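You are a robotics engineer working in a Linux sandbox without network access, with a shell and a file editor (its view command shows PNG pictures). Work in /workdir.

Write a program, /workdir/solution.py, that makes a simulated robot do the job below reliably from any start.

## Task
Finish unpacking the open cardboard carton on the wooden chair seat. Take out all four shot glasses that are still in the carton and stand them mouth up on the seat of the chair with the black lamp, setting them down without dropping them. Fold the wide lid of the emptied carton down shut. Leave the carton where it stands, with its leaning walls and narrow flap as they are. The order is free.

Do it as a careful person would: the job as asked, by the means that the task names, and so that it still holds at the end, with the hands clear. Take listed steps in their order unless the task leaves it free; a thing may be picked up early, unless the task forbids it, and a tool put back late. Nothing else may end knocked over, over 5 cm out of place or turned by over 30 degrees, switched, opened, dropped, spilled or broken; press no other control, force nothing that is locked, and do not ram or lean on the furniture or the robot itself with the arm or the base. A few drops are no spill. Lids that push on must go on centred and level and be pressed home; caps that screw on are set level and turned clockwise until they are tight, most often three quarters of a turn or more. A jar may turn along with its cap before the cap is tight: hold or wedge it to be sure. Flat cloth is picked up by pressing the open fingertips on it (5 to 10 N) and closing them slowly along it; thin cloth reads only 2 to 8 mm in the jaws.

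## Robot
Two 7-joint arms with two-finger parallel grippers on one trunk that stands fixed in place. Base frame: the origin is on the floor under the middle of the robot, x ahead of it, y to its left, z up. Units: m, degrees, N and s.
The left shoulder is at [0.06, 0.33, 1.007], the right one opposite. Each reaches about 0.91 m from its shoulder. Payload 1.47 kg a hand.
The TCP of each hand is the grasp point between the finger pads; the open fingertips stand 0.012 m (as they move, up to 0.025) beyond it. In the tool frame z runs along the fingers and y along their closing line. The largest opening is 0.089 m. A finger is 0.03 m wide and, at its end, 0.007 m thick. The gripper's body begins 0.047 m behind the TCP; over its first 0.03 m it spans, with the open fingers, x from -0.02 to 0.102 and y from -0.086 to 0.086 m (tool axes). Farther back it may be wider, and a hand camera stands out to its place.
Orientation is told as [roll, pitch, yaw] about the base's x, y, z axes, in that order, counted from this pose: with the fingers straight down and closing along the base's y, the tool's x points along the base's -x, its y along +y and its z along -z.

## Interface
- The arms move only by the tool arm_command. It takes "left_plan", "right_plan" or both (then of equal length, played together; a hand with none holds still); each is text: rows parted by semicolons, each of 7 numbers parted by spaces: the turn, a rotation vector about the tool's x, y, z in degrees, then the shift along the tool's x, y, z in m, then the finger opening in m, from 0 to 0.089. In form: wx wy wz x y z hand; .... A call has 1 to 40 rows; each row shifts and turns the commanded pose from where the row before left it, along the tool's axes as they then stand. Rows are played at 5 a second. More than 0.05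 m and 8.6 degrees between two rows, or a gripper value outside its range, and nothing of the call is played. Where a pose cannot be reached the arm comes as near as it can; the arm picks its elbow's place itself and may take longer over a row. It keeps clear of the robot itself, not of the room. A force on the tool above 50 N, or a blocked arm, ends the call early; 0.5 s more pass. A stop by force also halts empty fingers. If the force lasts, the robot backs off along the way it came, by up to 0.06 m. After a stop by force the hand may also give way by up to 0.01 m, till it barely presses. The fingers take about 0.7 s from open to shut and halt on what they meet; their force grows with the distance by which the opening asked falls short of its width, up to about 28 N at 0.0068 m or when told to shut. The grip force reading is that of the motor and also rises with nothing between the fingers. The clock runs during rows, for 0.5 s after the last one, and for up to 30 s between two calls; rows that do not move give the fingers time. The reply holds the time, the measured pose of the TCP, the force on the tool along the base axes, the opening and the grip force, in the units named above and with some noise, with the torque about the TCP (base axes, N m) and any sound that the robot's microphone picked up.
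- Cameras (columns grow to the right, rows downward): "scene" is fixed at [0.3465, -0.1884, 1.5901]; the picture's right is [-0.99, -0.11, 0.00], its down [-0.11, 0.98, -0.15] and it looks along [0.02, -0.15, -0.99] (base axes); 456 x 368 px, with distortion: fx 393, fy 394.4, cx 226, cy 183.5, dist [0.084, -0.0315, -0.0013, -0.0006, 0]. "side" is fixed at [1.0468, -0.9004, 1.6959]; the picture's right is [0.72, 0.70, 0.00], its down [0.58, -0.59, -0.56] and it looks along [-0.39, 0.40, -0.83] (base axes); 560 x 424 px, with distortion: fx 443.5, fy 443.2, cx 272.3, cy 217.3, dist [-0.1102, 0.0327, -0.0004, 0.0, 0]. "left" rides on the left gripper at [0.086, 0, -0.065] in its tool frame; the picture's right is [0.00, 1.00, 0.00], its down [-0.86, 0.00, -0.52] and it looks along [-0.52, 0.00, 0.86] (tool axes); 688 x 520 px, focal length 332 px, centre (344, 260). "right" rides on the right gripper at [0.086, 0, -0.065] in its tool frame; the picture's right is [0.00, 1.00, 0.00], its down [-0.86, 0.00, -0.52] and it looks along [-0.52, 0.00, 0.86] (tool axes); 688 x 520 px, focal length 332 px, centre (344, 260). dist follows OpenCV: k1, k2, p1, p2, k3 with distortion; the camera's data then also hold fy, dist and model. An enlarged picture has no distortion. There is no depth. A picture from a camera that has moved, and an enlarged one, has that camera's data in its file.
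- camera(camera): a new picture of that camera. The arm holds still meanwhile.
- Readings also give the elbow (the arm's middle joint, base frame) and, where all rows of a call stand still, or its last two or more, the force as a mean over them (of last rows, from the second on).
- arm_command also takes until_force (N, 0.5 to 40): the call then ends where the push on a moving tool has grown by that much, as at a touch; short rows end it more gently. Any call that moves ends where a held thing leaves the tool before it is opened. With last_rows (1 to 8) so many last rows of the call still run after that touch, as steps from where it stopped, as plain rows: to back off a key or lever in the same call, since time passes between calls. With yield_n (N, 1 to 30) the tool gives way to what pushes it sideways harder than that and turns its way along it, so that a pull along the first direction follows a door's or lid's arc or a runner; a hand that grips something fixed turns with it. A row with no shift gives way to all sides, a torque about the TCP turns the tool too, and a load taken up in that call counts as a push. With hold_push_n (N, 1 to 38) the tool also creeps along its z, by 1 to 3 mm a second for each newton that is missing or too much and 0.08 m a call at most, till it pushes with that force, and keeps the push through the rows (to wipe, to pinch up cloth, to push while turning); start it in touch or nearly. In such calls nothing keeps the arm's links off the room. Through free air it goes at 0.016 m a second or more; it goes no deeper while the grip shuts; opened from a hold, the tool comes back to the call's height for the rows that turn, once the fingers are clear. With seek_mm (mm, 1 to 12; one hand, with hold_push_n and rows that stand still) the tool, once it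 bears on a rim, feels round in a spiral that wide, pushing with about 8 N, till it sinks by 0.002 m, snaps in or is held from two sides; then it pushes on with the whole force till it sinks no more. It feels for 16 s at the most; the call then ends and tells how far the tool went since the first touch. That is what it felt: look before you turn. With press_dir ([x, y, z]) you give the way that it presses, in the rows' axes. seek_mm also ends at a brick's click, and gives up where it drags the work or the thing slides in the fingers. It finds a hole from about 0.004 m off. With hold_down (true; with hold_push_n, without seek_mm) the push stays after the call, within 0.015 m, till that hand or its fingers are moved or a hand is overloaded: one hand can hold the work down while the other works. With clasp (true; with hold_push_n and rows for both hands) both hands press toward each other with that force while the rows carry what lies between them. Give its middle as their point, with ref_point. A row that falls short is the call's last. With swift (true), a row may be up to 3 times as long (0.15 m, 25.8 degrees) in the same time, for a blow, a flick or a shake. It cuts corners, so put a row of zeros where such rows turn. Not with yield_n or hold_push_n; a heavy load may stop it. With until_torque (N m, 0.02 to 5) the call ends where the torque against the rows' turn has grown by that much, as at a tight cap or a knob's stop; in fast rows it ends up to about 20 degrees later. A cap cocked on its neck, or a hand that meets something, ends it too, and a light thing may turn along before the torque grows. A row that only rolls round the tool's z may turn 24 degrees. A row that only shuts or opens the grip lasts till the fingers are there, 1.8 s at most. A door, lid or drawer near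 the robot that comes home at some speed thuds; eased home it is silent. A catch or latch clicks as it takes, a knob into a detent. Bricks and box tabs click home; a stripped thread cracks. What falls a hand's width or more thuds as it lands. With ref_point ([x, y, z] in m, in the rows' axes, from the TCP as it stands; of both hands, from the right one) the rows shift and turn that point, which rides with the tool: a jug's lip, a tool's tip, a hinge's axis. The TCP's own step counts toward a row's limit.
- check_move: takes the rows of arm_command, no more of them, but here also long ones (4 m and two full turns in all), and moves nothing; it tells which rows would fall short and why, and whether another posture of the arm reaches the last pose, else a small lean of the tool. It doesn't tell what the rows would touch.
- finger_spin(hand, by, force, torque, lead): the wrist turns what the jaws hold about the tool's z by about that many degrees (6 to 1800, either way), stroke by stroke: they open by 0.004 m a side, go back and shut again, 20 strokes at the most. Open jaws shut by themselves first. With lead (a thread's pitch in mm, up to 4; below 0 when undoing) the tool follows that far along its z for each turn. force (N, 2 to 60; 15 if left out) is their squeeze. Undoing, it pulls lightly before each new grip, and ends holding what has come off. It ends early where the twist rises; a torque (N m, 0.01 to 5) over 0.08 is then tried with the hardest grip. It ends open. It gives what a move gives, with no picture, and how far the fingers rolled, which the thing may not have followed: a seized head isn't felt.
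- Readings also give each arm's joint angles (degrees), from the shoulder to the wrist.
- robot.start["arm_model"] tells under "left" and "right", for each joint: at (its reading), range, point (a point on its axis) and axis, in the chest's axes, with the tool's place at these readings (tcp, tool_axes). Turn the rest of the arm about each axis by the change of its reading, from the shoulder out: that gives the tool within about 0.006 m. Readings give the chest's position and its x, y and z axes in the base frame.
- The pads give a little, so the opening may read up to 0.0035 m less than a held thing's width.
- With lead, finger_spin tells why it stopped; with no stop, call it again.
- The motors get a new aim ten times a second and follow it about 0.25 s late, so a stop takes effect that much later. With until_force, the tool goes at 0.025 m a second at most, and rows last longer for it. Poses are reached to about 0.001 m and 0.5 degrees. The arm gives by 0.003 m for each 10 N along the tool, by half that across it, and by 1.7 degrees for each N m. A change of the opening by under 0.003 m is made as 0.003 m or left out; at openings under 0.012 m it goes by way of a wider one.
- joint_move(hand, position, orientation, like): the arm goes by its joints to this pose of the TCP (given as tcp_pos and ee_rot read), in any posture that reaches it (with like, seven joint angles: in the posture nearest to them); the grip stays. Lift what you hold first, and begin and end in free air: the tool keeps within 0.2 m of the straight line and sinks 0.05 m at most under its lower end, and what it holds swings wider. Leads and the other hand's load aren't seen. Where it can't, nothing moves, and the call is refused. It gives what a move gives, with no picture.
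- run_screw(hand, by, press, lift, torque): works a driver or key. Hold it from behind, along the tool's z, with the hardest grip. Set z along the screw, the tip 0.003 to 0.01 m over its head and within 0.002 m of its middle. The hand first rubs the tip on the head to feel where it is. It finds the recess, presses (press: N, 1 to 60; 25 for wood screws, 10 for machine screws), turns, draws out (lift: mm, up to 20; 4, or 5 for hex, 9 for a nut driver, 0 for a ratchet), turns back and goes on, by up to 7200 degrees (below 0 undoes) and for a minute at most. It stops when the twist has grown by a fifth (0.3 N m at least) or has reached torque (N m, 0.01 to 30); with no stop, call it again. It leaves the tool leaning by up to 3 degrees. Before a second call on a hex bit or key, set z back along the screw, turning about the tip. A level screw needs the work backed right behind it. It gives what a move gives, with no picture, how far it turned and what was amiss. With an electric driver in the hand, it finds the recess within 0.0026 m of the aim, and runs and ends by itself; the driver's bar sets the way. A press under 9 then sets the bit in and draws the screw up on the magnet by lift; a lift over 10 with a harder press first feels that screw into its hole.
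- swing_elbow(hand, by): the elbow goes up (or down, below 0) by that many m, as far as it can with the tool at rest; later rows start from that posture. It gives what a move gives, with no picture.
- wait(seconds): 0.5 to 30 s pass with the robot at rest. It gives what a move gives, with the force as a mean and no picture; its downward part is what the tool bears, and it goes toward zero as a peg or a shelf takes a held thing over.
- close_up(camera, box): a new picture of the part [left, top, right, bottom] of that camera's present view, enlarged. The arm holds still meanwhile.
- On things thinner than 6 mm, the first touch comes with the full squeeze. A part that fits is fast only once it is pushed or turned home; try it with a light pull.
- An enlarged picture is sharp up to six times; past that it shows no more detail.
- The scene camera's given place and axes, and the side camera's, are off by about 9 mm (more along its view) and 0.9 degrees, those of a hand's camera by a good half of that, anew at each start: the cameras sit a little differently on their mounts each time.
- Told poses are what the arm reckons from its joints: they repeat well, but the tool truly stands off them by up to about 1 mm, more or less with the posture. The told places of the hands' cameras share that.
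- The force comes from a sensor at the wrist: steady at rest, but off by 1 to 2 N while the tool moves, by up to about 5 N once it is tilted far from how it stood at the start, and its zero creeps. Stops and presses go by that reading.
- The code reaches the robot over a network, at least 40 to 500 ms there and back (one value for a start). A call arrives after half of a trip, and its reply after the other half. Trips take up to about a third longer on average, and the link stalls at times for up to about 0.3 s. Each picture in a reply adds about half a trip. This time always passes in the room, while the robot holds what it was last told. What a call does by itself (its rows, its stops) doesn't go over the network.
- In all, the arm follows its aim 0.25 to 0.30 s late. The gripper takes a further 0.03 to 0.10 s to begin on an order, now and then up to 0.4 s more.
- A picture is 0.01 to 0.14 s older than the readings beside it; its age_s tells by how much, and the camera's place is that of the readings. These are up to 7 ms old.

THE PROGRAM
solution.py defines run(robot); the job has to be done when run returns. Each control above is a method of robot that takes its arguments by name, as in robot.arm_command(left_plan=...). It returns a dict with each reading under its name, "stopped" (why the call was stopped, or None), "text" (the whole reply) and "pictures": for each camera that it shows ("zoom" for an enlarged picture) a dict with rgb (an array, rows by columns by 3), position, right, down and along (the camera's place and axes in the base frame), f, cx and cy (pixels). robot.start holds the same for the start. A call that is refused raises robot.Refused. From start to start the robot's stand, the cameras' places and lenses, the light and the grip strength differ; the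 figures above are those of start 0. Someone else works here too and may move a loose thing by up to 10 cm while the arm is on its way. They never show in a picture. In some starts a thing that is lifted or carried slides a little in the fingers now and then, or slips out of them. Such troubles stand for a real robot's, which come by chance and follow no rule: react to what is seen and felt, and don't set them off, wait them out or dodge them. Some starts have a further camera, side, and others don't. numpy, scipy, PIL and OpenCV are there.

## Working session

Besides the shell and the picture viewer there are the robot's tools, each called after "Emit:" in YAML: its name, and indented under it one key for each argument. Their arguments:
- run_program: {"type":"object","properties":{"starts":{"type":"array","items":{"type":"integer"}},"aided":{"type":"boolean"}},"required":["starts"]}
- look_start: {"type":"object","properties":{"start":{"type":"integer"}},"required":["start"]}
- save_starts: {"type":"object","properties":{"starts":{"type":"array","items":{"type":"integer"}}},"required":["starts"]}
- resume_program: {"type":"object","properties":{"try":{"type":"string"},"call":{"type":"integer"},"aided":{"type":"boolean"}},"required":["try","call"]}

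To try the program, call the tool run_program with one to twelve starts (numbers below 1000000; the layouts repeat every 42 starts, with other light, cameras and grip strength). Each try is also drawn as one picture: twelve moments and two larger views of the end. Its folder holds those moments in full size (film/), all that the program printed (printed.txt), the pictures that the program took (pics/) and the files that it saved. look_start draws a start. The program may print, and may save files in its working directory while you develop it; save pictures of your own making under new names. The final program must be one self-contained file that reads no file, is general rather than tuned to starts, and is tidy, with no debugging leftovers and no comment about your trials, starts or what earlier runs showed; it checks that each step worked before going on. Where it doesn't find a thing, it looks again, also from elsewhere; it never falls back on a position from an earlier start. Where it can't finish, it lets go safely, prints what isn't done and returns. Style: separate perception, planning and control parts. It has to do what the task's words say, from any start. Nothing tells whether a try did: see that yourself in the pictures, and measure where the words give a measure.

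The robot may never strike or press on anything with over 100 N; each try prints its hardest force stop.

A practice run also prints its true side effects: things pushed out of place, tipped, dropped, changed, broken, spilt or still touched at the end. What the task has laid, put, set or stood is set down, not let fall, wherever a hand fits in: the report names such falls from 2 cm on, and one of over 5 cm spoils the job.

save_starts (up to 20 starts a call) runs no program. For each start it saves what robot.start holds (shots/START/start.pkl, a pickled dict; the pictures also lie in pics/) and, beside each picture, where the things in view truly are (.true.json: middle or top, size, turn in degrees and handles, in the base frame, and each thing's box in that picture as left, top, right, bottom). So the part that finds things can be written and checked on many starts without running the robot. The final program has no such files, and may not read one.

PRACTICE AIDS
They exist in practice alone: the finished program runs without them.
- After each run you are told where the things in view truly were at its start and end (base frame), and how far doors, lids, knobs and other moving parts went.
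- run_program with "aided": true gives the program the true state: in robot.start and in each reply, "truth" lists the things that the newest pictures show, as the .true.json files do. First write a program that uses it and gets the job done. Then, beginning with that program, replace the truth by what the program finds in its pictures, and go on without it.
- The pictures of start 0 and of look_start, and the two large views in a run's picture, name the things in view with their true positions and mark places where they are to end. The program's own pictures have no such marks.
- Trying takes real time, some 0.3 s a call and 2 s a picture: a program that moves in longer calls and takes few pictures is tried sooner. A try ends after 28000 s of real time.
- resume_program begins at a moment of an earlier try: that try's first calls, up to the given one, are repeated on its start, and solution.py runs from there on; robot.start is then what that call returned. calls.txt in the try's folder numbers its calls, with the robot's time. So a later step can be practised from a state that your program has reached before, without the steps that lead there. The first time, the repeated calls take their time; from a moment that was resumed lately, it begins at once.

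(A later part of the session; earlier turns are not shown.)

```bash
cd /workdir && ls && wc -l sol.py && sed -n 1,420p sol.py
```

```text
aided1.py
common.py
joint.pkl
kin.py
lib_explore.py
load.py
mont.py
mounts.pkl
obs.pkl
per.py
pics
runs
shots
sol.py
solution.py
start0
summ.py
t1.py
t10.py
t11.py
t12.py
t13.py
t14.py
t15.py
t16.py
t2.py
t3.py
t4.py
t5.py
t6.py
t7.py
t8.py
t9.py
view
vis.py
738 sol.py
"""Unpack four shot glasses onto the chair with the lamp and fold the carton's lid shut.

Lengths are in metres and angles in degrees. The carton's frame has its origin in the middle of
the carton at the height of the glasses' rims; u runs along the channels toward the lid, v across.
"""
import cv2
import numpy as np
from scipy.optimize import least_squares
from scipy.spatial.transform import Rotation

# The robot.
UP = np.array([0.0, 0.0, 1.0])
FINGERS_DOWN = np.diag([-1.0, 1.0, -1.0])
SHOULDERS = {"left": np.array([0.06, 0.33]), "right": np.array([0.06, -0.33])}
REACH = 0.657                                   # level reach of a hand that points down at a seat
WIDE_OPEN = 0.089
HAND_CAMERA = np.array([0.086, 0.0, -0.065])
FINGERTIPS = np.array([[-0.0502, 0.023, 0.1039], [0.0502, 0.023, 0.1039]])  # open, in camera axes

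# The things.
USUAL_SEAT_HEIGHT = 0.45                        # only starts the search; the height is measured
GLASS_COUNT, GLASS_WIDTH, RIM_RADIUS = 4, 0.045, 0.0222
CARTON_HEIGHT, HALF_WIDTH = 0.066, 0.103
FRONT, CROSS, BACK = -0.078, 0.0265, 0.0795     # the dividers that run across the carton
MIDDLE = -0.027                                 # where both fingers fit beside a glass
LAMP_RADIUS = 0.088
HINGE, LID_LENGTH, LID_SHUT = (0.098, 0.002), 0.125, 14.0


class Trouble(Exception):
    """A step did not work."""


class Frame:
    """A level frame with the axes u, v and z."""

    def __init__(self, origin, yaw=0.0):
        self.origin, self.yaw = np.array(origin, float), float(yaw)
        self.axes = Rotation.from_euler("z", yaw, degrees=True).as_matrix()
        self.u, self.v = self.axes[:, 0], self.axes[:, 1]

    def point(self, u, v, z=0.0):
        return self.origin + np.stack(np.broadcast_arrays(u, v, z), -1) @ self.axes.T

    def local(self, points):
        return (points - self.origin) @ self.axes

    def at(self, u, v, z=0.0):
        return Frame(self.point(u, v, z), self.yaw)


def apart(a, b):
    """The level distance between points."""
    return np.linalg.norm(a[..., :2] - b[..., :2], axis=-1)


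# ------------------------------------------------------------------------------------------------
# Perception
# ------------------------------------------------------------------------------------------------

class View:
    """A picture with its camera; mount is the camera's shift and turn from where it is told."""

    def __init__(self, picture, mount=np.zeros(6), on_hand=True):
        self.picture, self.on_hand = picture, on_hand
        told = np.column_stack([picture[name] for name in ("right", "down", "along")])
        self.position = np.array(picture["position"]) + told @ mount[:3]
        self.axes = told @ Rotation.from_rotvec(mount[3:]).as_matrix()

    def project(self, points):
        picture = self.picture
        x, y, depth = np.moveaxis((points - self.position) @ self.axes, -1, 0)
        x, y = x / np.maximum(depth, 1e-3), y / np.maximum(depth, 1e-3)
        r = np.minimum(x * x + y * y, 1.5)
        k1, k2, p1, p2, k3 = picture.get("dist", np.zeros(5))
        gain = 1 + r * (k1 + r * (k2 + r * k3))
        x, y = (x * gain + 2 * p1 * x * y + p2 * (r + 2 * x * x),
                y * gain + 2 * p2 * x * y + p1 * (r + 2 * y * y))
        return (picture["f"] * x + picture["cx"] - 0.5,
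                picture.get("fy", picture["f"]) * y + picture["cy"] - 0.5)

    def fingertips(self):
        """The points where the camera's told place puts the open fingertips."""
        told = View(self.picture)
        return told.position + FINGERTIPS @ told.axes.T

    def sample(self, points):
        """The colours at an array of points, and which of them the camera sees."""
        x, y = (np.clip(c, -9, 9999).astype(np.float32) for c in self.project(points))
        rgb = self.picture["rgb"].astype(np.float32)
        seen = (x >= 0) & (y >= 0) & (x <= rgb.shape[1] - 1) & (y <= rgb.shape[0] - 1)
        if self.on_hand:
            columns, rows = self.project(self.fingertips())
            below, outward = y - rows.mean(), np.abs(x - columns.mean()) - np.ptp(columns) / 2
            seen &= (below < -8) | (outward < -45) | (outward > 25 + 0.9 * below)
        colours = cv2.remap(rgb, x, y, cv2.INTER_CUBIC, borderMode=cv2.BORDER_REPLICATE)
        return np.maximum(colours, 0), seen


class TopView:
    """A view redrawn on the level plane of a frame, in square cells along its u and v."""

    def __init__(self, view, frame, half, cell):
        self.frame, self.cell = frame, cell
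        self.middle = np.round(np.broadcast_to(half, 2) / cell).astype(int)
        self.u, self.v = np.meshgrid(*(np.arange(-n, n + 1) * cell for n in self.middle), indexing="ij")
        self.points = frame.point(self.u, self.v)
        self.rgb, self.seen = view.sample(self.points)

    def within(self, half):
        half_u, half_v = np.broadcast_to(half, 2)
        return (np.abs(self.u) <= half_u) & (np.abs(self.v) <= half_v)

    def blur(self, image, sigma):
        return cv2.GaussianBlur(image.astype(np.float32), (0, 0), sigma / self.cell)

    def valleys(self, image, sigma, faint):
        """The second derivatives of an image, scaled so that any clear dark line counts as 1."""
        smooth = self.blur(image, sigma)
        uu, uv, vv = (cv2.Sobel(smooth, cv2.CV_32F, dv, du, scale=(sigma / self.cell) ** 2 / 4)
                      for du, dv in ((2, 0), (1, 1), (0, 2)))
        size = np.sqrt(uu ** 2 + 2 * uv ** 2 + vv ** 2 + faint ** 2)
        return [part / size * self.seen for part in (uu, uv, vv)]

    def gather(self, image, pattern, weights=1.0):
        """The mean of an image over a pattern of points, with the pattern laid on every cell."""
        reach = int(np.abs(pattern).max() / self.cell) + 2
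        place = pattern / self.cell + reach
        corner = np.floor(place).astype(int)
        kernel = np.zeros((2 * reach + 1,) * 2, np.float32)
        for step in ((0, 0), (0, 1), (1, 0), (1, 1)):
            share = np.prod(1 - np.abs(place - corner - step), axis=1)
            np.add.at(kernel, tuple((corner + step).T), share * weights / len(pattern))
        return cv2.filter2D(image.astype(np.float32), -1, kernel, borderType=cv2.BORDER_CONSTANT)

    def trace(self, valleys, pattern, normals):
        """How well lines follow a pattern of points with these normals, for every cell."""
        nu, nv = normals.T
        return sum(self.gather(part, pattern, weights)
                   for part, weights in zip(valleys, (nu * nu, 2 * nu * nv, nv * nv)))

    def peak(self, score, allowed):
        """The best allowed score and its point, finer than a cell."""
        i, j = np.unravel_index(np.argmax(np.where(allowed, score, -np.inf)), score.shape)
        near = np.pad(score, 1, "edge")[i:i + 3, j:j + 3]
        shift = [np.clip(0.5 * (a - c) / min(a - 2 * b + c, -1e-9), -0.5, 0.5)
                 for a, b, c in (near[:, 1], near[1])]
        return float(score[i, j]), self.frame.point(*((np.array([i, j]) + shift - self.middle) * self.cell))


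def brightness(rgb):
    return np.log(rgb.mean(-1) + 10)


def wood(rgb):
    return np.clip(((rgb[..., 0] - rgb[..., 1]) / (rgb.sum(-1) + 40) - 0.07) / 0.06, 0, 1)


def cardboard(rgb):
    warmth = (rgb[..., 0] - rgb[..., 2]) / (rgb.sum(-1) + 20)
    return (1 - wood(rgb)) * np.clip((warmth + 0.02) / 0.05, 0, 1)


def patch(u0, u1, v0, v1):
    return np.mgrid[u0:u1:0.005, v0:v1:0.005].reshape(2, -1).T


def circle(count):
    turn = np.linspace(0, 2 * np.pi, count, endpoint=False)
    return np.column_stack([np.cos(turn), np.sin(turn)])


def turned(pattern, turn):
    return pattern @ Frame(np.zeros(3), turn).axes[:2, :2].T


def divider_pattern():
    """Points on the upper edges of the carton's dividers, and their normals."""
    along = [(u, v, 0, 1) for v in np.linspace(-HALF_WIDTH, HALF_WIDTH, 5) for u in np.arange(FRONT, BACK, 0.001)]
    across = [(u, v, 1, 0) for u, step in ((FRONT, 0.002), (CROSS, 0.0005), (BACK, 0.002))
              for v in np.arange(-HALF_WIDTH, HALF_WIDTH, step)]
    return np.hsplit(np.array(along + across), 2)


def spot_carton(view, around, half):
    """Search for the carton at any turn, by its dividers and its colour on the wood."""
    top = TopView(view, around, np.add(half, 0.2), 0.003)
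    colours = top.blur(top.rgb, 0.003)
    card, seat = cardboard(colours) * top.seen, wood(colours) * top.seen
    ridges = [part * (1 - seat) for part in top.valleys(-brightness(top.rgb), 0.003, 0.03)]
    lines, normals = divider_pattern()
    body = patch(-0.16, 0.08, -0.095, 0.1)
    surround = np.vstack([patch(-0.04, 0.2, -0.15, -0.12), patch(-0.04, 0.2, 0.125, 0.155),
                          patch(0.15, 0.2, -0.12, 0.125)])
    found = []
    for turn in range(-180, 180, 4):
        score = (top.trace(ridges, turned(lines, turn), turned(normals, turn))
                 + 0.5 * top.gather(card, turned(body, turn)) + 0.5 * top.gather(seat, turned(surround, turn)))
        found.append((*top.peak(score, top.within(half)), turn))
    score, centre, turn = max(found, key=lambda fit: fit[0])
    return score, Frame(centre, around.yaw + turn)


def fit_carton(view, guess, slack=0.012, turn_slack=3.0):
    """Fit the dividers closely near a guess. Gives the carton's frame, or None."""
    top = TopView(view, guess, np.add((0.09, 0.115), slack), 0.001)
    ridges = top.valleys(-brightness(top.rgb), 0.0018, 0.03)
    lines, normals = divider_pattern()
    score, centre, turn = max(((*top.peak(top.trace(ridges, turned(lines, turn), turned(normals, turn)),
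                                          top.within(slack)), turn)
                               for turn in np.arange(-turn_slack, turn_slack + 0.1, 0.5)), key=lambda fit: fit[0])
    carton = Frame(centre, guess.yaw + turn)
    in_sight = view.sample(carton.point(*lines.T)[None])[1].mean()
    return carton if in_sight > 0.25 and score > 0.55 * in_sight else None


def find_carton(view, guess):
    """The carton in a hand's picture, also if it is no longer where it was. Gives None if unseen."""
    return fit_carton(view, spot_carton(view, guess, 0.15)[1], turn_slack=4.0)


def find_rims(view, around, half):
    """The middles of the rims of upright glasses on the plane of a frame, clearest first."""
    top = TopView(view, around, np.add(half, RIM_RADIUS + 0.005), 0.0005)
    tint = np.log(top.rgb[..., 0] + 10) - 0.8 * np.log(top.rgb[..., 2] + 10)
    valleys, ring = top.valleys(tint, 0.0008, 0.008), circle(240)
    score = np.max([top.trace(valleys, ring * RIM_RADIUS * size, ring) for size in np.linspace(0.955, 1.045, 7)], 0)
    rims, allowed = [], top.within(half)
    while allowed.any():
        clearness, rim = top.peak(score, allowed)
        if clearness < 0.52:
            break
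        rims.append(rim)
        allowed &= apart(top.points, rim) > 0.04
    return rims


def find_fingertips(views):
    """The pixels of both open fingertips: they stay dark while the background changes."""
    bright = np.max([view.picture["rgb"].max(-1) for view in views], 0).astype(np.float32)
    tips, zoom = [], 4
    for guess in np.transpose(views[0].project(views[0].fingertips())):
        left, top = np.round(guess).astype(int) - (60, 35)
        window = cv2.resize(bright[top:top + 105, left:left + 120], None, fx=zoom, fy=zoom)
        dark = window < np.sqrt(np.prod(np.percentile(window, (8, 65)) + 1))
        _, labels, stats, _ = cv2.connectedComponentsWithStats(dark.astype(np.uint8))
        finger = labels == 1 + np.argmax(stats[1:, cv2.CC_STAT_AREA])
        row = np.argmax(finger.sum(1) > 10 * zoom)
        columns = np.flatnonzero(finger[row + 2 * zoom])
        if row == 0 or not 17 * zoom < len(columns) < 30 * zoom:
            return None
        tips.append((left + (columns.mean() + 0.5) / zoom - 0.5, top + row / zoom - 0.5))
    return np.array(tips)


def calibrate(views, carton, tips):
    """Fit the hand camera's mount and the rims' height to the glasses and the fingertips.

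    Gives both, or None where the views do not agree.
    """
    glasses, sightings = [], []
    for view in views:
        for rim in find_rims(view, carton, (0.09, 0.1)):
            if all(apart(rim, glass) > 0.015 for glass in glasses):
                glasses.append(rim)
            index = np.argmin([apart(rim, glass) for glass in glasses])
            sightings.append((view.picture, index, np.array(view.project(rim))))
    if len(sightings) - len(glasses) < 2 * (len(views) - 1):
        return None

    def misfit(values):
        mount, height, places = values[:6], values[6], values[7:].reshape(-1, 2)
        errors = [np.array(View(picture, mount).project(np.append(places[index], height))) - pixel
                  for picture, index, pixel in sightings]
        if tips is not None:
            errors += list(2 * (np.transpose(View(views[0].picture, mount).project(views[0].fingertips())) - tips))
        return np.concatenate(errors + [mount[:3] / 0.004, mount[3:] / 0.007])

    start = np.concatenate([np.zeros(6), carton.origin[2:], np.array(glasses)[:, :2].ravel()])
    fit = least_squares(misfit, start, x_scale=0.001, loss="soft_l1")
    return (fit.x[:6], fit.x[6]) if np.abs(fit.fun[:-6]).max() < 3.5 else None


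def find_lamp(views, carton):
    """The lamp's foot: a grey disc with a round edge against the wood. None if unseen."""
    ring = circle(180)
    disc = np.vstack([circle(40) * LAMP_RADIUS * share for share in (0.3, 0.5, 0.7)])
    total = 0
    for view in views:
        top = TopView(view, carton.at(0.1, 0, 0.015 - CARTON_HEIGHT), (0.45, 0.75), 0.005)
        slope = np.gradient(top.blur(wood(top.rgb), 0.008), top.cell)
        edge = sum(top.gather(part / (np.hypot(*slope) + 8) * top.seen, ring * LAMP_RADIUS, outward)
                   for part, outward in zip(slope, ring.T))
        grey = (1 - wood(top.rgb)) * (top.rgb.mean(-1) < 150) * top.seen
        total = total + np.maximum(edge * top.gather(grey, disc) / (top.gather(top.seen, disc) + 0.05), 0) ** 2
    score, lamp = top.peak(np.sqrt(total), apart(top.points, carton.origin) > 0.2)
    global DBG;DBG=(round(score,2),round(top.peak(np.sqrt(total), (apart(top.points, carton.origin) > 0.2)&(apart(top.points,lamp)>0.08))[0],2))
    return lamp if score > 0.25 else None


def map_seat(views, carton, lamp):
    """The points of the seat that the lamp stands on, and how far each lies from its edges."""
    side = np.sign(carton.local(lamp)[1])
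    frame = Frame(np.append(lamp[:2], carton.origin[2] - CARTON_HEIGHT), carton.yaw)
    tops = [TopView(view, frame, (0.5, 0.6), 0.002) for view in views]
    top = tops[0]
    seat = np.max([wood(each.blur(each.rgb, 0.002)) * each.seen for each in tops], 0) > 0.5

    # The gap to the next chair is a dark line from front to back, level with the lamp.
    line = np.column_stack([np.linspace(-0.05, 0.05, 100), np.zeros(100)])
    allowed = (np.abs(top.u) < 0.02) & (-side * top.v > 0.13)
    gaps = []
    for each in tops:
        valleys = [part * seat for part in each.valleys(np.log(each.rgb[..., 0] + 10), 0.004, 0.15)]
        gaps += [(*top.peak(top.trace(valleys, turned(line, turn), turned(np.array([[0, 1]]), turn)), allowed), turn)
                 for turn in range(-30, 31, 2)]
    score, place, turn = max(gaps, key=lambda gap: gap[0])
    if score > 0.6:
        seat &= side * Frame(place, frame.yaw + turn).local(top.points)[..., 1] > 0.005

    _, labels = cv2.connectedComponents(seat.astype(np.uint8), connectivity=4)
    beside_lamp = labels[seat & (apart(top.points, lamp) < 0.16)]
    if not len(beside_lamp):
        return None
    seat = labels == np.bincount(beside_lamp).argmax()
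    margin = cv2.distanceTransform(seat.astype(np.uint8), cv2.DIST_L2, cv2.DIST_MASK_PRECISE) * top.cell
    return top.points[seat], margin[seat]


def lid_point(carton, angle, radius, v=0.0):
    """A point in the plane of the lid, when the lid stands at this angle over the level."""
    angle = np.radians(angle)
    return carton.point(HINGE[0] - radius * np.cos(angle), v, HINGE[1] + radius * np.sin(angle))


def find_lid(view, carton):
    """The angle of the lid over the level, from its free edge and its sides. None if unseen."""
    angles = np.arange(LID_SHUT - 8, 125, 0.5)[:, None]
    across, outward = np.linspace(-0.1, 0.1, 40), np.linspace(0.04, LID_LENGTH - 0.005, 20)

    def contrast(outline):
        (inner, seen), (outer, _) = (view.sample(outline(grow)) for grow in (-0.003, 0.003))
        step = np.abs(np.log(inner + 10) - np.log(outer + 10)).max(-1)
        return (np.tanh(step / 0.3) * (1 - wood(inner)) * seen).mean(1)

    sides = sum(contrast(lambda grow: lid_point(carton, angles, outward, side * (HALF_WIDTH + 0.001 + grow)))
                for side in (-1, 1)) / 2
    score = sides * contrast(lambda grow: lid_point(carton, angles, LID_LENGTH + grow, across))
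    return float(angles[np.argmax(score), 0]) if score.max() > 0.45 else None


# ------------------------------------------------------------------------------------------------
# Planning
# ------------------------------------------------------------------------------------------------

GRASP, CARRY, SKIM = -0.004, 0.074, 0.011       # heights of the TCP over the rims
BESIDE_CARTON = HALF_WIDTH + 0.058

# Where the hand's camera looks from: back from the carton's middle, over the rims, tilted down.
HIGH_VIEW, CLOSE_VIEW, STEEP_VIEW = (0.13, 0.34, 0), (0.10, 0.24, 0), (0.0, 0.25, 30)
SEAT_VIEW, STEEP_SEAT_VIEW = (-0.11, 0.29, 0), (-0.15, 0.24, 12)


def hand_axes(carton, side, tilt=0.0):
    """Fingers down, closing along the channels, with the camera facing the lamp's side."""
    turn = Rotation.from_euler("z", carton.yaw + 90 * side, degrees=True).as_matrix()
    return turn @ FINGERS_DOWN @ Rotation.from_euler("y", tilt, degrees=True).as_matrix()


def viewpoint(carton, side, place):
    back, height, tilt = place
    axes = hand_axes(carton, side, tilt)
    return carton.point(MIDDLE, -side * back, height) - axes @ HAND_CAMERA, axes


def in_carton(carton, glass):
    u, v, _ = carton.local(glass)
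    return FRONT - 0.02 < u < BACK and abs(v) < HALF_WIDTH


def in_the_way(carton, points, glass, slack=0.0):
    """Whether a glass stands where the hand would be, with another glass at these points."""
    offset = np.abs(carton.local(points) - carton.local(glass))
    return (offset[..., 0] < 0.085 - slack) & (offset[..., 1] < 0.06 - slack)


def choose_spot(seat, carton, lamp, shoulder, taken, count):
    """Lay out count free spots on the seat near the carton, and give the farthest one."""
    points, margin = seat
    u, v, _ = carton.local(points).T
    from_lamp = apart(points, lamp)
    free = ((margin > 0.057) & (apart(points, shoulder) < REACH) & (from_lamp > 0.16)
            & (np.abs(v) > np.where(u < 0, BESIDE_CARTON, BESIDE_CARTON + 0.055)))
    for glass in taken:
        free &= ~in_the_way(carton, points, glass, slack=0.006)
    cost = np.abs(v) + 3 * np.abs(u - MIDDLE) + 10 * np.maximum(0.25 - from_lamp, 0)
    spot = None
    while count > 0 and free.any():
        spot = points[np.argmin(np.where(free, cost, np.inf))]
        free &= ~in_the_way(carton, points, spot)
        count -= 1
    return spot


def carry_path(carton, start, spot, standing):
    """Leave the carton sideways, clear of the lid, and skim over the seat where it is free."""
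    (u0, v0, _), (u1, v1, _) = carton.local(start), carton.local(spot)
    lane, edge = min(u1, 0.0), np.sign(v1) * BESIDE_CARTON
    track = carton.point(*np.vstack([np.linspace((lane, edge), (lane, v1), 40),
                                     np.linspace((lane, v1), (u1, v1), 20)]).T)
    blocked = any(in_the_way(carton, track, glass, slack=0.008).any() for glass in standing)
    height = CARRY if blocked else SKIM
    return [carton.point(*place) for place in (
        (u0, v0, CARRY), (lane, edge, CARRY), (lane, edge, height), (lane, v1, height),
        (u1, v1, height), (u1, v1, SKIM))]


def lid_push(carton, angle):
    """Where the TCP stands when the shut fingertips just touch the lid's back at this angle."""
    normal = np.sin(np.radians(angle)) * carton.u + np.cos(np.radians(angle)) * UP
```

```bash
cd /workdir && sed -n 420,1000p sol.py
```

```text
    normal = np.sin(np.radians(angle)) * carton.u + np.cos(np.radians(angle)) * UP
    return lid_point(carton, angle, LID_LENGTH - 0.013) + 0.001 * normal + 0.007 * carton.u + 0.024 * UP


# ------------------------------------------------------------------------------------------------
# Control
# ------------------------------------------------------------------------------------------------

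class Arm:
    """One arm, moved by poses in the base frame."""

    def __init__(self, robot, hand):
        self.robot, self.hand = robot, hand
        self.read(robot.start)
        self.aim, self.aim_axes, self.opening = self.position, self.axes, WIDE_OPEN

    def read(self, reply):
        self.position = np.array(reply[self.hand + "_tcp_pos"])
        self.axes = Rotation.from_euler("xyz", reply[self.hand + "_ee_rot"], degrees=True).as_matrix() @ FINGERS_DOWN
        self.width = reply[self.hand + "_gripper_width"]
        self.stopped = reply.get("stopped")

    def holds_glass(self):
        return self.opening == 0 and abs(self.width - GLASS_WIDTH) < 0.008

    def rows(self, points, axes, step):
        """Rows that lead through the points, turning to the axes on the way to the first."""
        here, now, rows = self.aim, self.aim_axes, []
        for point in points:
            turn = Rotation.from_matrix(now.T @ axes).as_rotvec(degrees=True)
            count = int(np.ceil(max(np.linalg.norm(point - here) / step, np.linalg.norm(turn) / 8) - 1e-6))
            for _ in range(count):
                rows.append([*turn / count, *now.T @ (point - here) / count, self.opening])
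                now = now @ Rotation.from_rotvec(turn / count, degrees=True).as_matrix()
            here = point
        return rows or [[0, 0, 0, 0, 0, 0, self.opening]]

    def attempt(self, *points, axes=None, opening=None, step=0.04, **options):
        """Go through the points. Tells whether the hand got to the last one without a stop."""
        axes = self.aim_axes if axes is None else axes
        self.opening = self.opening if opening is None else opening
        goal = points[-1] if points else self.aim
        rows = self.rows(points, axes, step)
        for first in range(0, len(rows), 40):
            plan = ";".join(" ".join(f"{value:.5f}" for value in row) for row in rows[first:first + 40])
            self.read(self.robot.arm_command(**{self.hand + "_plan": plan}, **options))
            if self.stopped:
                break
        miss, twist = self.position - goal, Rotation.from_matrix(axes.T @ self.axes).as_rotvec()
        arrived = not self.stopped and np.linalg.norm(miss) < 0.004 and np.linalg.norm(twist) < 0.035
        # Rows count from the commanded pose, which isn't told: follow it by the readings.
        share = 0.3 if arrived else 1.0
        self.aim, self.aim_axes = goal + share * miss, axes @ Rotation.from_rotvec(share * twist).as_matrix()
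        return arrived

    def move(self, *points, **options):
        if not self.attempt(*points, **options):
            raise Trouble(f"the {self.hand} hand did not get where it should ({self.stopped or 'out of reach'})")

    def jump(self, point, axes):
        """Go to a pose in free air, in a posture that leaves the joints room."""
        angles = Rotation.from_matrix(axes @ FINGERS_DOWN).as_euler("xyz", degrees=True)
        heading = np.degrees(np.arctan2(*(point[:2] - SHOULDERS[self.hand])[::-1]))
        sign = 1 if self.hand == "right" else -1
        posture = [sign * heading, 10, 0, 140, 0, 35, sign * (heading - angles[2]) % 360 - 180]
        try:
            self.read(self.robot.joint_move(hand=self.hand, position=point.tolist(), orientation=angles.tolist(),
                                            like=[float(angle) for angle in posture]))
            self.aim, self.aim_axes = self.position, self.axes
        except self.robot.Refused:
            self.attempt(point, axes=axes)

    def park(self):
        """Draw the hand back, high and to its own side, out of the way of arm and cameras."""
        rest = np.array([0.28, np.sign(SHOULDERS[self.hand][1]) * 0.4, 0.95])
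        self.attempt(np.append(self.aim[:2], max(self.aim[2], 0.9)), rest, opening=WIDE_OPEN)


class Job:
    """The steps of the job, each with its check."""

    def __init__(self, robot):
        self.robot = robot
        self.arms = {hand: Arm(robot, hand) for hand in SHOULDERS}
        self.arm = self.carton = self.lamp = self.side = self.seat = None
        self.mount = np.zeros(6)
        self.packed, self.standing, self.bad_spots = [], [], []
        self.lid_shut = False

    # Looking

    def photograph(self, camera):
        picture = self.robot.camera(camera=camera)["pictures"][camera]
        working = self.arm is not None and camera == self.arm.hand
        return View(picture, self.mount if working else np.zeros(6), on_hand=camera in self.arms)

    def look(self, point, axes):
        self.arm.move(point, axes=axes, opening=WIDE_OPEN)
        return self.photograph(self.arm.hand)

    def look_from(self, place):
        return self.look(*viewpoint(self.carton, self.side, place))

    def room_views(self):
        """Sets of views of the room: those at hand, then with the arms drawn back, then from the hands."""
        pictures = self.robot.start["pictures"]
        yield {name: View(picture, on_hand=name in self.arms) for name, picture in pictures.items()}
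        for arm in self.arms.values():
            arm.park()
        views = {name: self.photograph(name) for name in pictures}
        yield views
        for hand, arm in self.arms.items():
            for offset in (0.3, 0.0):
                arm.attempt(np.array([0.4, np.sign(SHOULDERS[hand][1]) * offset, 1.0]))
                views[hand, offset] = self.photograph(hand)
            arm.park()
        yield views

    def survey(self):
        """Find carton and lamp, bring the nearer hand over the carton and calibrate its camera."""
        room = Frame([0.5, 0.0, USUAL_SEAT_HEIGHT + CARTON_HEIGHT])
        for stage, views in enumerate(self.room_views()):
            searched = views.values() if stage else [views["scene"]]
            for score, carton in sorted((spot_carton(view, room, (0.35, 0.65)) for view in searched),
                                        key=lambda fit: -fit[0])[:3]:
                lamp = find_lamp(views.values(), carton) if score > 1.15 else None
                if lamp is not None and self.take_stand(carton, lamp):
                    return
        raise Trouble("the carton and the lamp were not found")

    def take_stand(self, carton, lamp):
        """Tells whether the hand's camera confirms the carton and the lamp's seat."""
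        self.carton, self.lamp, self.mount = carton, lamp, np.zeros(6)
        self.side = np.sign(carton.local(lamp)[1])
        work = carton.point(0, 0.15 * self.side)
        self.arm, idle = sorted(self.arms.values(), key=lambda arm: apart(work, SHOULDERS[arm.hand]))
        idle.park()
        self.arm.jump(*viewpoint(carton, self.side, HIGH_VIEW))
        for _ in range(3):
            carton = find_carton(self.look_from(HIGH_VIEW), self.carton)
            if carton is None:
                return False
            self.carton = carton
            views = [self.look_from(place) for place in (STEEP_VIEW, CLOSE_VIEW, HIGH_VIEW, SEAT_VIEW)]
            fit = calibrate(views[:3], carton, find_fingertips(views))
            if fit is not None:
                self.mount, carton.origin[2] = fit
                self.seat = map_seat([View(view.picture, self.mount) for view in views[2:]], carton, lamp)
                return self.seat is not None
        return False

    def locate_carton(self, place):
        """Find the carton anew from this place, or else from higher up. Gives the view."""
        for place in (place, HIGH_VIEW, place):
            view = self.look_from(place)
            carton = find_carton(view, self.carton)
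            if carton is not None:
                moved = apart(carton.origin, self.carton.origin) > 0.02
                self.carton = carton
                if not moved:
                    return view
        raise Trouble("the carton is not in sight")

    def count_standing(self, place=SEAT_VIEW):
        """Note the glasses that stand mouth up on the lamp's seat, and where the lamp is now."""
        view = self.look_from(place)
        lamp = find_lamp([view], self.carton)
        if lamp is not None and 0.04 < apart(lamp, self.lamp) < 0.15:
            self.lamp = lamp
        points, margin = self.seat
        self.standing = [rim for rim in find_rims(view, self.carton.at(0.05, 0.3 * self.side, -0.002), (0.17, 0.19))
                         if margin[np.argmin(apart(points, rim))] > 0.025]

    def count_packed(self, place=CLOSE_VIEW):
        """Note the glasses in the carton, those nearest to the lamp's seat first."""
        view = self.locate_carton(place)
        rims = [rim for rim in find_rims(view, self.carton, (0.1, HALF_WIDTH)) if in_carton(self.carton, rim)]
        self.packed = sorted(rims, key=lambda rim: -self.side * self.carton.local(rim)[1])

    def take_stock(self):
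        """Count all glasses, and look again from elsewhere if one is missing."""
        for seat_place, carton_place in ((SEAT_VIEW, CLOSE_VIEW), (STEEP_SEAT_VIEW, STEEP_VIEW)):
            self.count_standing(seat_place)
            self.count_packed(carton_place)
            if len(self.standing) + len(self.packed) >= GLASS_COUNT:
                return

    def look_closely(self, glass):
        """Look at one glass from just over its channel. Gives the middle of its rim."""
        view = self.look(self.carton.point(MIDDLE, self.carton.local(glass)[1], 0.08), hand_axes(self.carton, self.side))
        carton = fit_carton(view, self.carton, slack=0.008, turn_slack=2.0)
        rims = find_rims(view, self.carton.at(MIDDLE, self.carton.local(glass)[1]), (0.045, 0.012))
        if carton is None or not rims:
            raise Trouble("the glass or the carton is no longer where it was")
        self.carton = carton
        return rims[0]

    # Handling

    def slide_glass(self, glass, distance):
        """Hook one finger into a glass and draw it along its channel, away from the divider."""
        arm, way = self.arm, np.sign(distance) * self.carton.u
        hook = glass + 0.017 * way + 0.002 * UP
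        arm.move(hook + 0.035 * UP, axes=hand_axes(self.carton, self.side), opening=0.026)
        arm.move(hook, step=0.01, until_force=3)
        arm.move(opening=0.015)
        arm.attempt(hook + (abs(distance) + 0.004) * way, step=0.004, until_force=3)
        arm.move(arm.aim - 0.004 * way, opening=0.026, step=0.002)
        arm.move(arm.aim + 0.035 * UP, step=0.015)

    def pick(self, glass):
        """Bring a glass to the middle of its channel and take it from outside."""
        for _ in range(3):
            glass = self.look_closely(glass)
            distance = MIDDLE - self.carton.local(glass)[0]
            if abs(distance) < 0.007:
                break
            self.slide_glass(glass, distance)
        else:
            raise Trouble("the glass does not slide")
        grasp = glass + GRASP * UP
        self.arm.move(grasp + 0.035 * UP, axes=hand_axes(self.carton, self.side), opening=0.06)
        self.arm.move(grasp, step=0.01, until_force=3)
        self.arm.move(opening=0.0)
        if not self.arm.holds_glass():
            raise Trouble("the jaws missed the glass")
        return grasp

    def set_down(self):
        """Lower the held glass till it stands, and let go."""
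        floor = np.append(self.arm.aim[:2], self.carton.origin[2] + GRASP - 0.014)
        if self.arm.attempt(floor, step=0.002, until_force=2.5):
            raise Trouble("the glass touched nothing")
        self.arm.move(opening=0.065)

    def unpack_glass(self, glass):
        taken = self.standing + self.bad_spots
        spot = choose_spot(self.seat, self.carton, self.lamp, SHOULDERS[self.arm.hand], taken, len(self.packed))
        if spot is None:
            raise Trouble("no free spot on the seat is within reach")
        grasp = self.pick(glass)
        lifted, *path = carry_path(self.carton, grasp, spot, self.standing)
        try:
            self.arm.move(lifted, step=0.015)
            self.arm.move(*path, step=0.02)
            if not self.arm.holds_glass():
                raise Trouble("the glass slipped out of the jaws")
            self.set_down()
        except Trouble:
            if self.arm.holds_glass():
                self.bad_spots.append(spot)
                self.arm.attempt(np.append(self.arm.aim[:2], lifted[2]), lifted, step=0.02)
                self.set_down()
            raise

    def withdraw(self):
        """Loosen the jaws and rise straight up, higher than the lid."""
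        arm = self.arm
        if arm.opening < 0.026 or arm.holds_glass():
            arm.attempt(opening=0.06 if arm.width > 0.03 else 0.026)
        arm.attempt(np.append(arm.aim[:2], max(arm.aim[2], self.carton.origin[2] + 0.17)), step=0.02)

    def unpack(self):
        for _ in range(3 * GLASS_COUNT):
            self.take_stock()
            if not self.packed:
                return
            try:
                self.unpack_glass(self.packed[0])
            except Trouble as trouble:
                print(f"Trying again: {trouble}.")
            self.withdraw()
        raise Trouble("a glass would not come out")

    def fold_lid(self, angle):
        """Push the lid shut along its arc with the shut fingertips, easing it home."""
        behind, axes = angle + 10, hand_axes(self.carton, self.side)
        over = np.append(lid_push(self.carton, behind)[:2], self.carton.origin[2] + 0.2)
        view = self.look(over, axes)
        if angle > 70 and fit_carton(view, self.carton, slack=0.006, turn_slack=1.5) is None:
            raise Trouble("the carton is no longer where it was")
        self.arm.move(opening=0.0)
        self.arm.move(lid_push(self.carton, behind), step=0.01)
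        arc = [*np.arange(behind, LID_SHUT + 7, -3.0), *np.arange(LID_SHUT + 6.5, LID_SHUT - 0.6, -1.0)]
        self.arm.move(*(lid_push(self.carton, angle) for angle in arc), step=0.01)

    def shut_lid(self):
        for _ in range(4):
            try:
                angle = find_lid(self.locate_carton(HIGH_VIEW), self.carton)
                self.fold_lid(100.0 if angle is None else angle)
            except Trouble as trouble:
                print(f"Trying again: {trouble}.")
            self.withdraw()
            angle = find_lid(self.look_from(HIGH_VIEW), self.carton)
            self.lid_shut = angle is not None and angle < LID_SHUT + 4
            if self.lid_shut:
                return

    def report(self):
        undone = []
        if len(self.standing) < GLASS_COUNT:
            undone.append(f"only {len(self.standing)} of {GLASS_COUNT} glasses stand on the lamp's chair")
        if not self.lid_shut:
            undone.append("the lid is not shut")
        print(f"Not done: {'; '.join(undone)}." if undone else "Done.")


def run(robot):
    job = Job(robot)
    try:
        job.survey()
        job.unpack()
        job.shut_lid()
    except (Trouble, robot.Refused) as trouble:
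        print(f"Giving up: {trouble}.")
        if job.arm is not None:
            job.withdraw()
    job.report()
```

```bash
cd /workdir && cat t13.py t14.py t15.py load.py common.py mont.py; ls runs
```

```text
from sol import *
from load import *;from summ import *
import sol
np.set_printoptions(suppress=True,precision=3,linewidth=200)
for s in range(0,30):
    st=pickle.load(open(f'shots/{s}/start.pkl','rb'))
    T,g=truth(s)
    try:c,u,v=frame(T)
    except: continue
    F=Frame([*c,.516],np.degrees(np.arctan2(u[1],u[0])))
    V={n:View(p,on_hand=n in('left','right')) for n,p in st['pictures'].items()}
    sc,C=0,F
    o=[]
    for names in (list(V),[n for n in V if n!='side'],['scene']):
        l=find_lamp([V[n] for n in names],C);o.append(None if l is None else F.local(l)[:2]);o.append(sol.DBG)
    print(s,round(sc,2),F.local(C.origin)[:2],round(C.yaw-F.yaw),*o,flush=True)
from sol import *
import sol
from load import *;from mont import *
from common import tframe,KEYS
import time
np.set_printoptions(suppress=True,precision=1,linewidth=200)
ims=[]
for s in KEYS:
    S=snaps(f'runs/010_start{s}');F=tframe(S[1][1]);F=Frame(F.origin,F.yaw);t=time.time()
    V=[View(S[k][1]) for k in (4,5,1,6)]
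    C=find_carton(V[2],Frame(F.origin+[0.05,-0.04,0],F.yaw+10))
    tips=find_fingertips(V);m,z=calibrate(V[:3],C,tips)
    print(s,F.local(C.origin)*1000,round(C.yaw-F.yaw,1),tips.ravel(),m[:3]*1000,np.degrees(m[3:]),round(z*1000,1),round(time.time()-t,1))
    C.origin[2]=z
    o=[]
    for k in (1,4,5,24,27):
        c=find_carton(View(S[k][1],m),C);o.append((k,None if c is None else (F.local(c.origin)[:2]*1000,round(c.yaw-F.yaw,1))))
    print('   ',o)
    C=find_carton(View(S[5][1],m),C);o=[]
    for k in (7,8,11,12,15,16,19,20,25):
        c=fit_carton(View(S[k][1],m,on_hand=False),C,0.008,2.);o.append(None if c is None else np.r_[F.local(c.origin)[:2]*1000,c.yaw-F.yaw])
    print('   ',*o)
    l=find_lamp([View(S[6][1],m)],C);l2=find_lamp([View(S[23][1],m)],C)
    print('    lamp',l if l is None else F.local(l)*1000,l2 if l2 is None else F.local(l2)*1000,'lid',[find_lid(View(S[k][1],m),C) for k in (1,5,26,27)],'row',[F.local(r)[:2]*1000 for r in find_rims(View(S[23][1],m,on_hand=False),C.at(0.05,-0.3,-0.002),(0.17,0.19))],'empty',find_rims(View(S[24][1],m),C,(0.1,0.103)))
    lamp=F.point(0.265,-0.4,-0.05)
    seat=map_seat([View(S[k][1],m) for k in (1,6)],C,lamp)
    im=np.zeros((300,400,3),'u1');L=F.local(seat[0]);I=np.clip(((L[:,:2]+[0.15,0.6])/0.002).astype(int),0,[299,399]);im[I[:,0],I[:,1]]=np.clip(60+seat[1]*1500,0,255)[:,None]
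    taken=[]
    for n in (4,3,2,1):
        p=choose_spot(seat,C,lamp,SHOULDERS['right'],taken,n);taken.append(p);q=((F.local(p)[:2]+[0.15,0.6])/0.002).astype(int);cv2.circle(im,(int(q[1]),int(q[0])),11,(0,0,255),1)
    print('    spots',*[F.local(p)[:2]*1000 for p in taken]);ims.append(im)
mont(ims,'view/a.png',4)
from sol import *
from load import *;from mont import *
from common import tframe,KEYS,mount
np.set_printoptions(suppress=True,precision=2,linewidth=200)
def fit(view, guess, slack=0.012, turn_slack=3.0,sig=0.0018):
    top = TopView(view, guess, np.add((0.09, 0.115), slack), 0.001)
    ridges = top.valleys(-brightness(top.rgb), sig, 0.03)
    lines, normals = divider_pattern()
    score, centre, turn = max(((*top.peak(top.trace(ridges, turned(lines, turn), turned(normals, turn)),
                                          top.within(slack)), turn)
                               for turn in np.arange(-turn_slack, turn_slack + 0.1, 1)), key=lambda fit: fit[0])
    carton = Frame(centre, guess.yaw + turn)
    in_sight = view.sample(carton.point(*lines.T)[None])[1].mean()
    return score/in_sight,in_sight
for sig in (0.0018,0.0025):
  print(sig)
  for s in KEYS:
    S=snaps(f'runs/010_start{s}');F=tframe(S[1][1]);m=mount(s)
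    raw=[fit(View(S[k][1]),F,sig=sig)[0] for k in (1,4,5)]
    cal=[fit(View(S[k][1],m),F,sig=sig)[0] for k in (1,4,5,7,11,15,19,25,27)]
    bad=[fit(View(S[k][1],m),G,0.008,2,sig)[0] for k in (1,11) for G in (F.at(0.025,0),F.at(0,0.0515),F.at(-0.05,0),F.at(0,0.025),Frame(F.origin,F.yaw+180))]
    print(s,np.array(raw),np.array(cal),np.array(bad))
import glob,pickle,os
def snaps(run,pat='*'):
    return [(os.path.basename(f)[:-4],pickle.load(open(f,'rb'))) for f in sorted(glob.glob(f'{run}/s??_{pat}.pkl'))]
from sol import *
from load import *
from mont import *
np.set_printoptions(suppress=True,precision=2,linewidth=200)
X=pickle.load(open('joint.pkl','rb'));KEYS=(0,2,3,4,5,6,7,8)
def mount(s): i=KEYS.index(s);return X[3+11*i:9+11*i]
def tframe(d):
    b=[t for t in d['truth'] if t['name']=='chair carton lid'][0];ax=np.array(b['axis']);ax/=np.linalg.norm(ax)
    u=np.array([ax[1],-ax[0],0]);c=np.array(b['pivot'])-0.098*u;c[2]=0.516
    return Frame(c,np.degrees(np.arctan2(u[1],u[0])))
import sys,cv2,numpy as np
def mont(files,out,cols,w=None,labels=None):
    ims=[cv2.imread(f) if isinstance(f,str) else f for f in files]
    w=w or ims[0].shape[1]
    h=int(w*ims[0].shape[0]/ims[0].shape[1])
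    ims=[cv2.resize(i,(w,h),interpolation=cv2.INTER_AREA if i.shape[1]>w else cv2.INTER_CUBIC) for i in ims]
    if labels:
        for i,l in zip(ims,labels): cv2.putText(i,str(l),(5,20),0,0.6,(0,255,255),2)
    while len(ims)%cols: ims.append(np.zeros_like(ims[0]))
    cv2.imwrite(out,np.vstack([np.hstack(ims[i:i+cols]) for i in range(0,len(ims),cols)]))
003_start0
004_start0
005_start0
006_start0
006_start1
007_start0
008_start0
008_start1
008_start2
008_start3
008_start4
008_start5
009_start1
010_start0
010_start2
010_start3
010_start4
010_start5
010_start6
010_start7
010_start8
```

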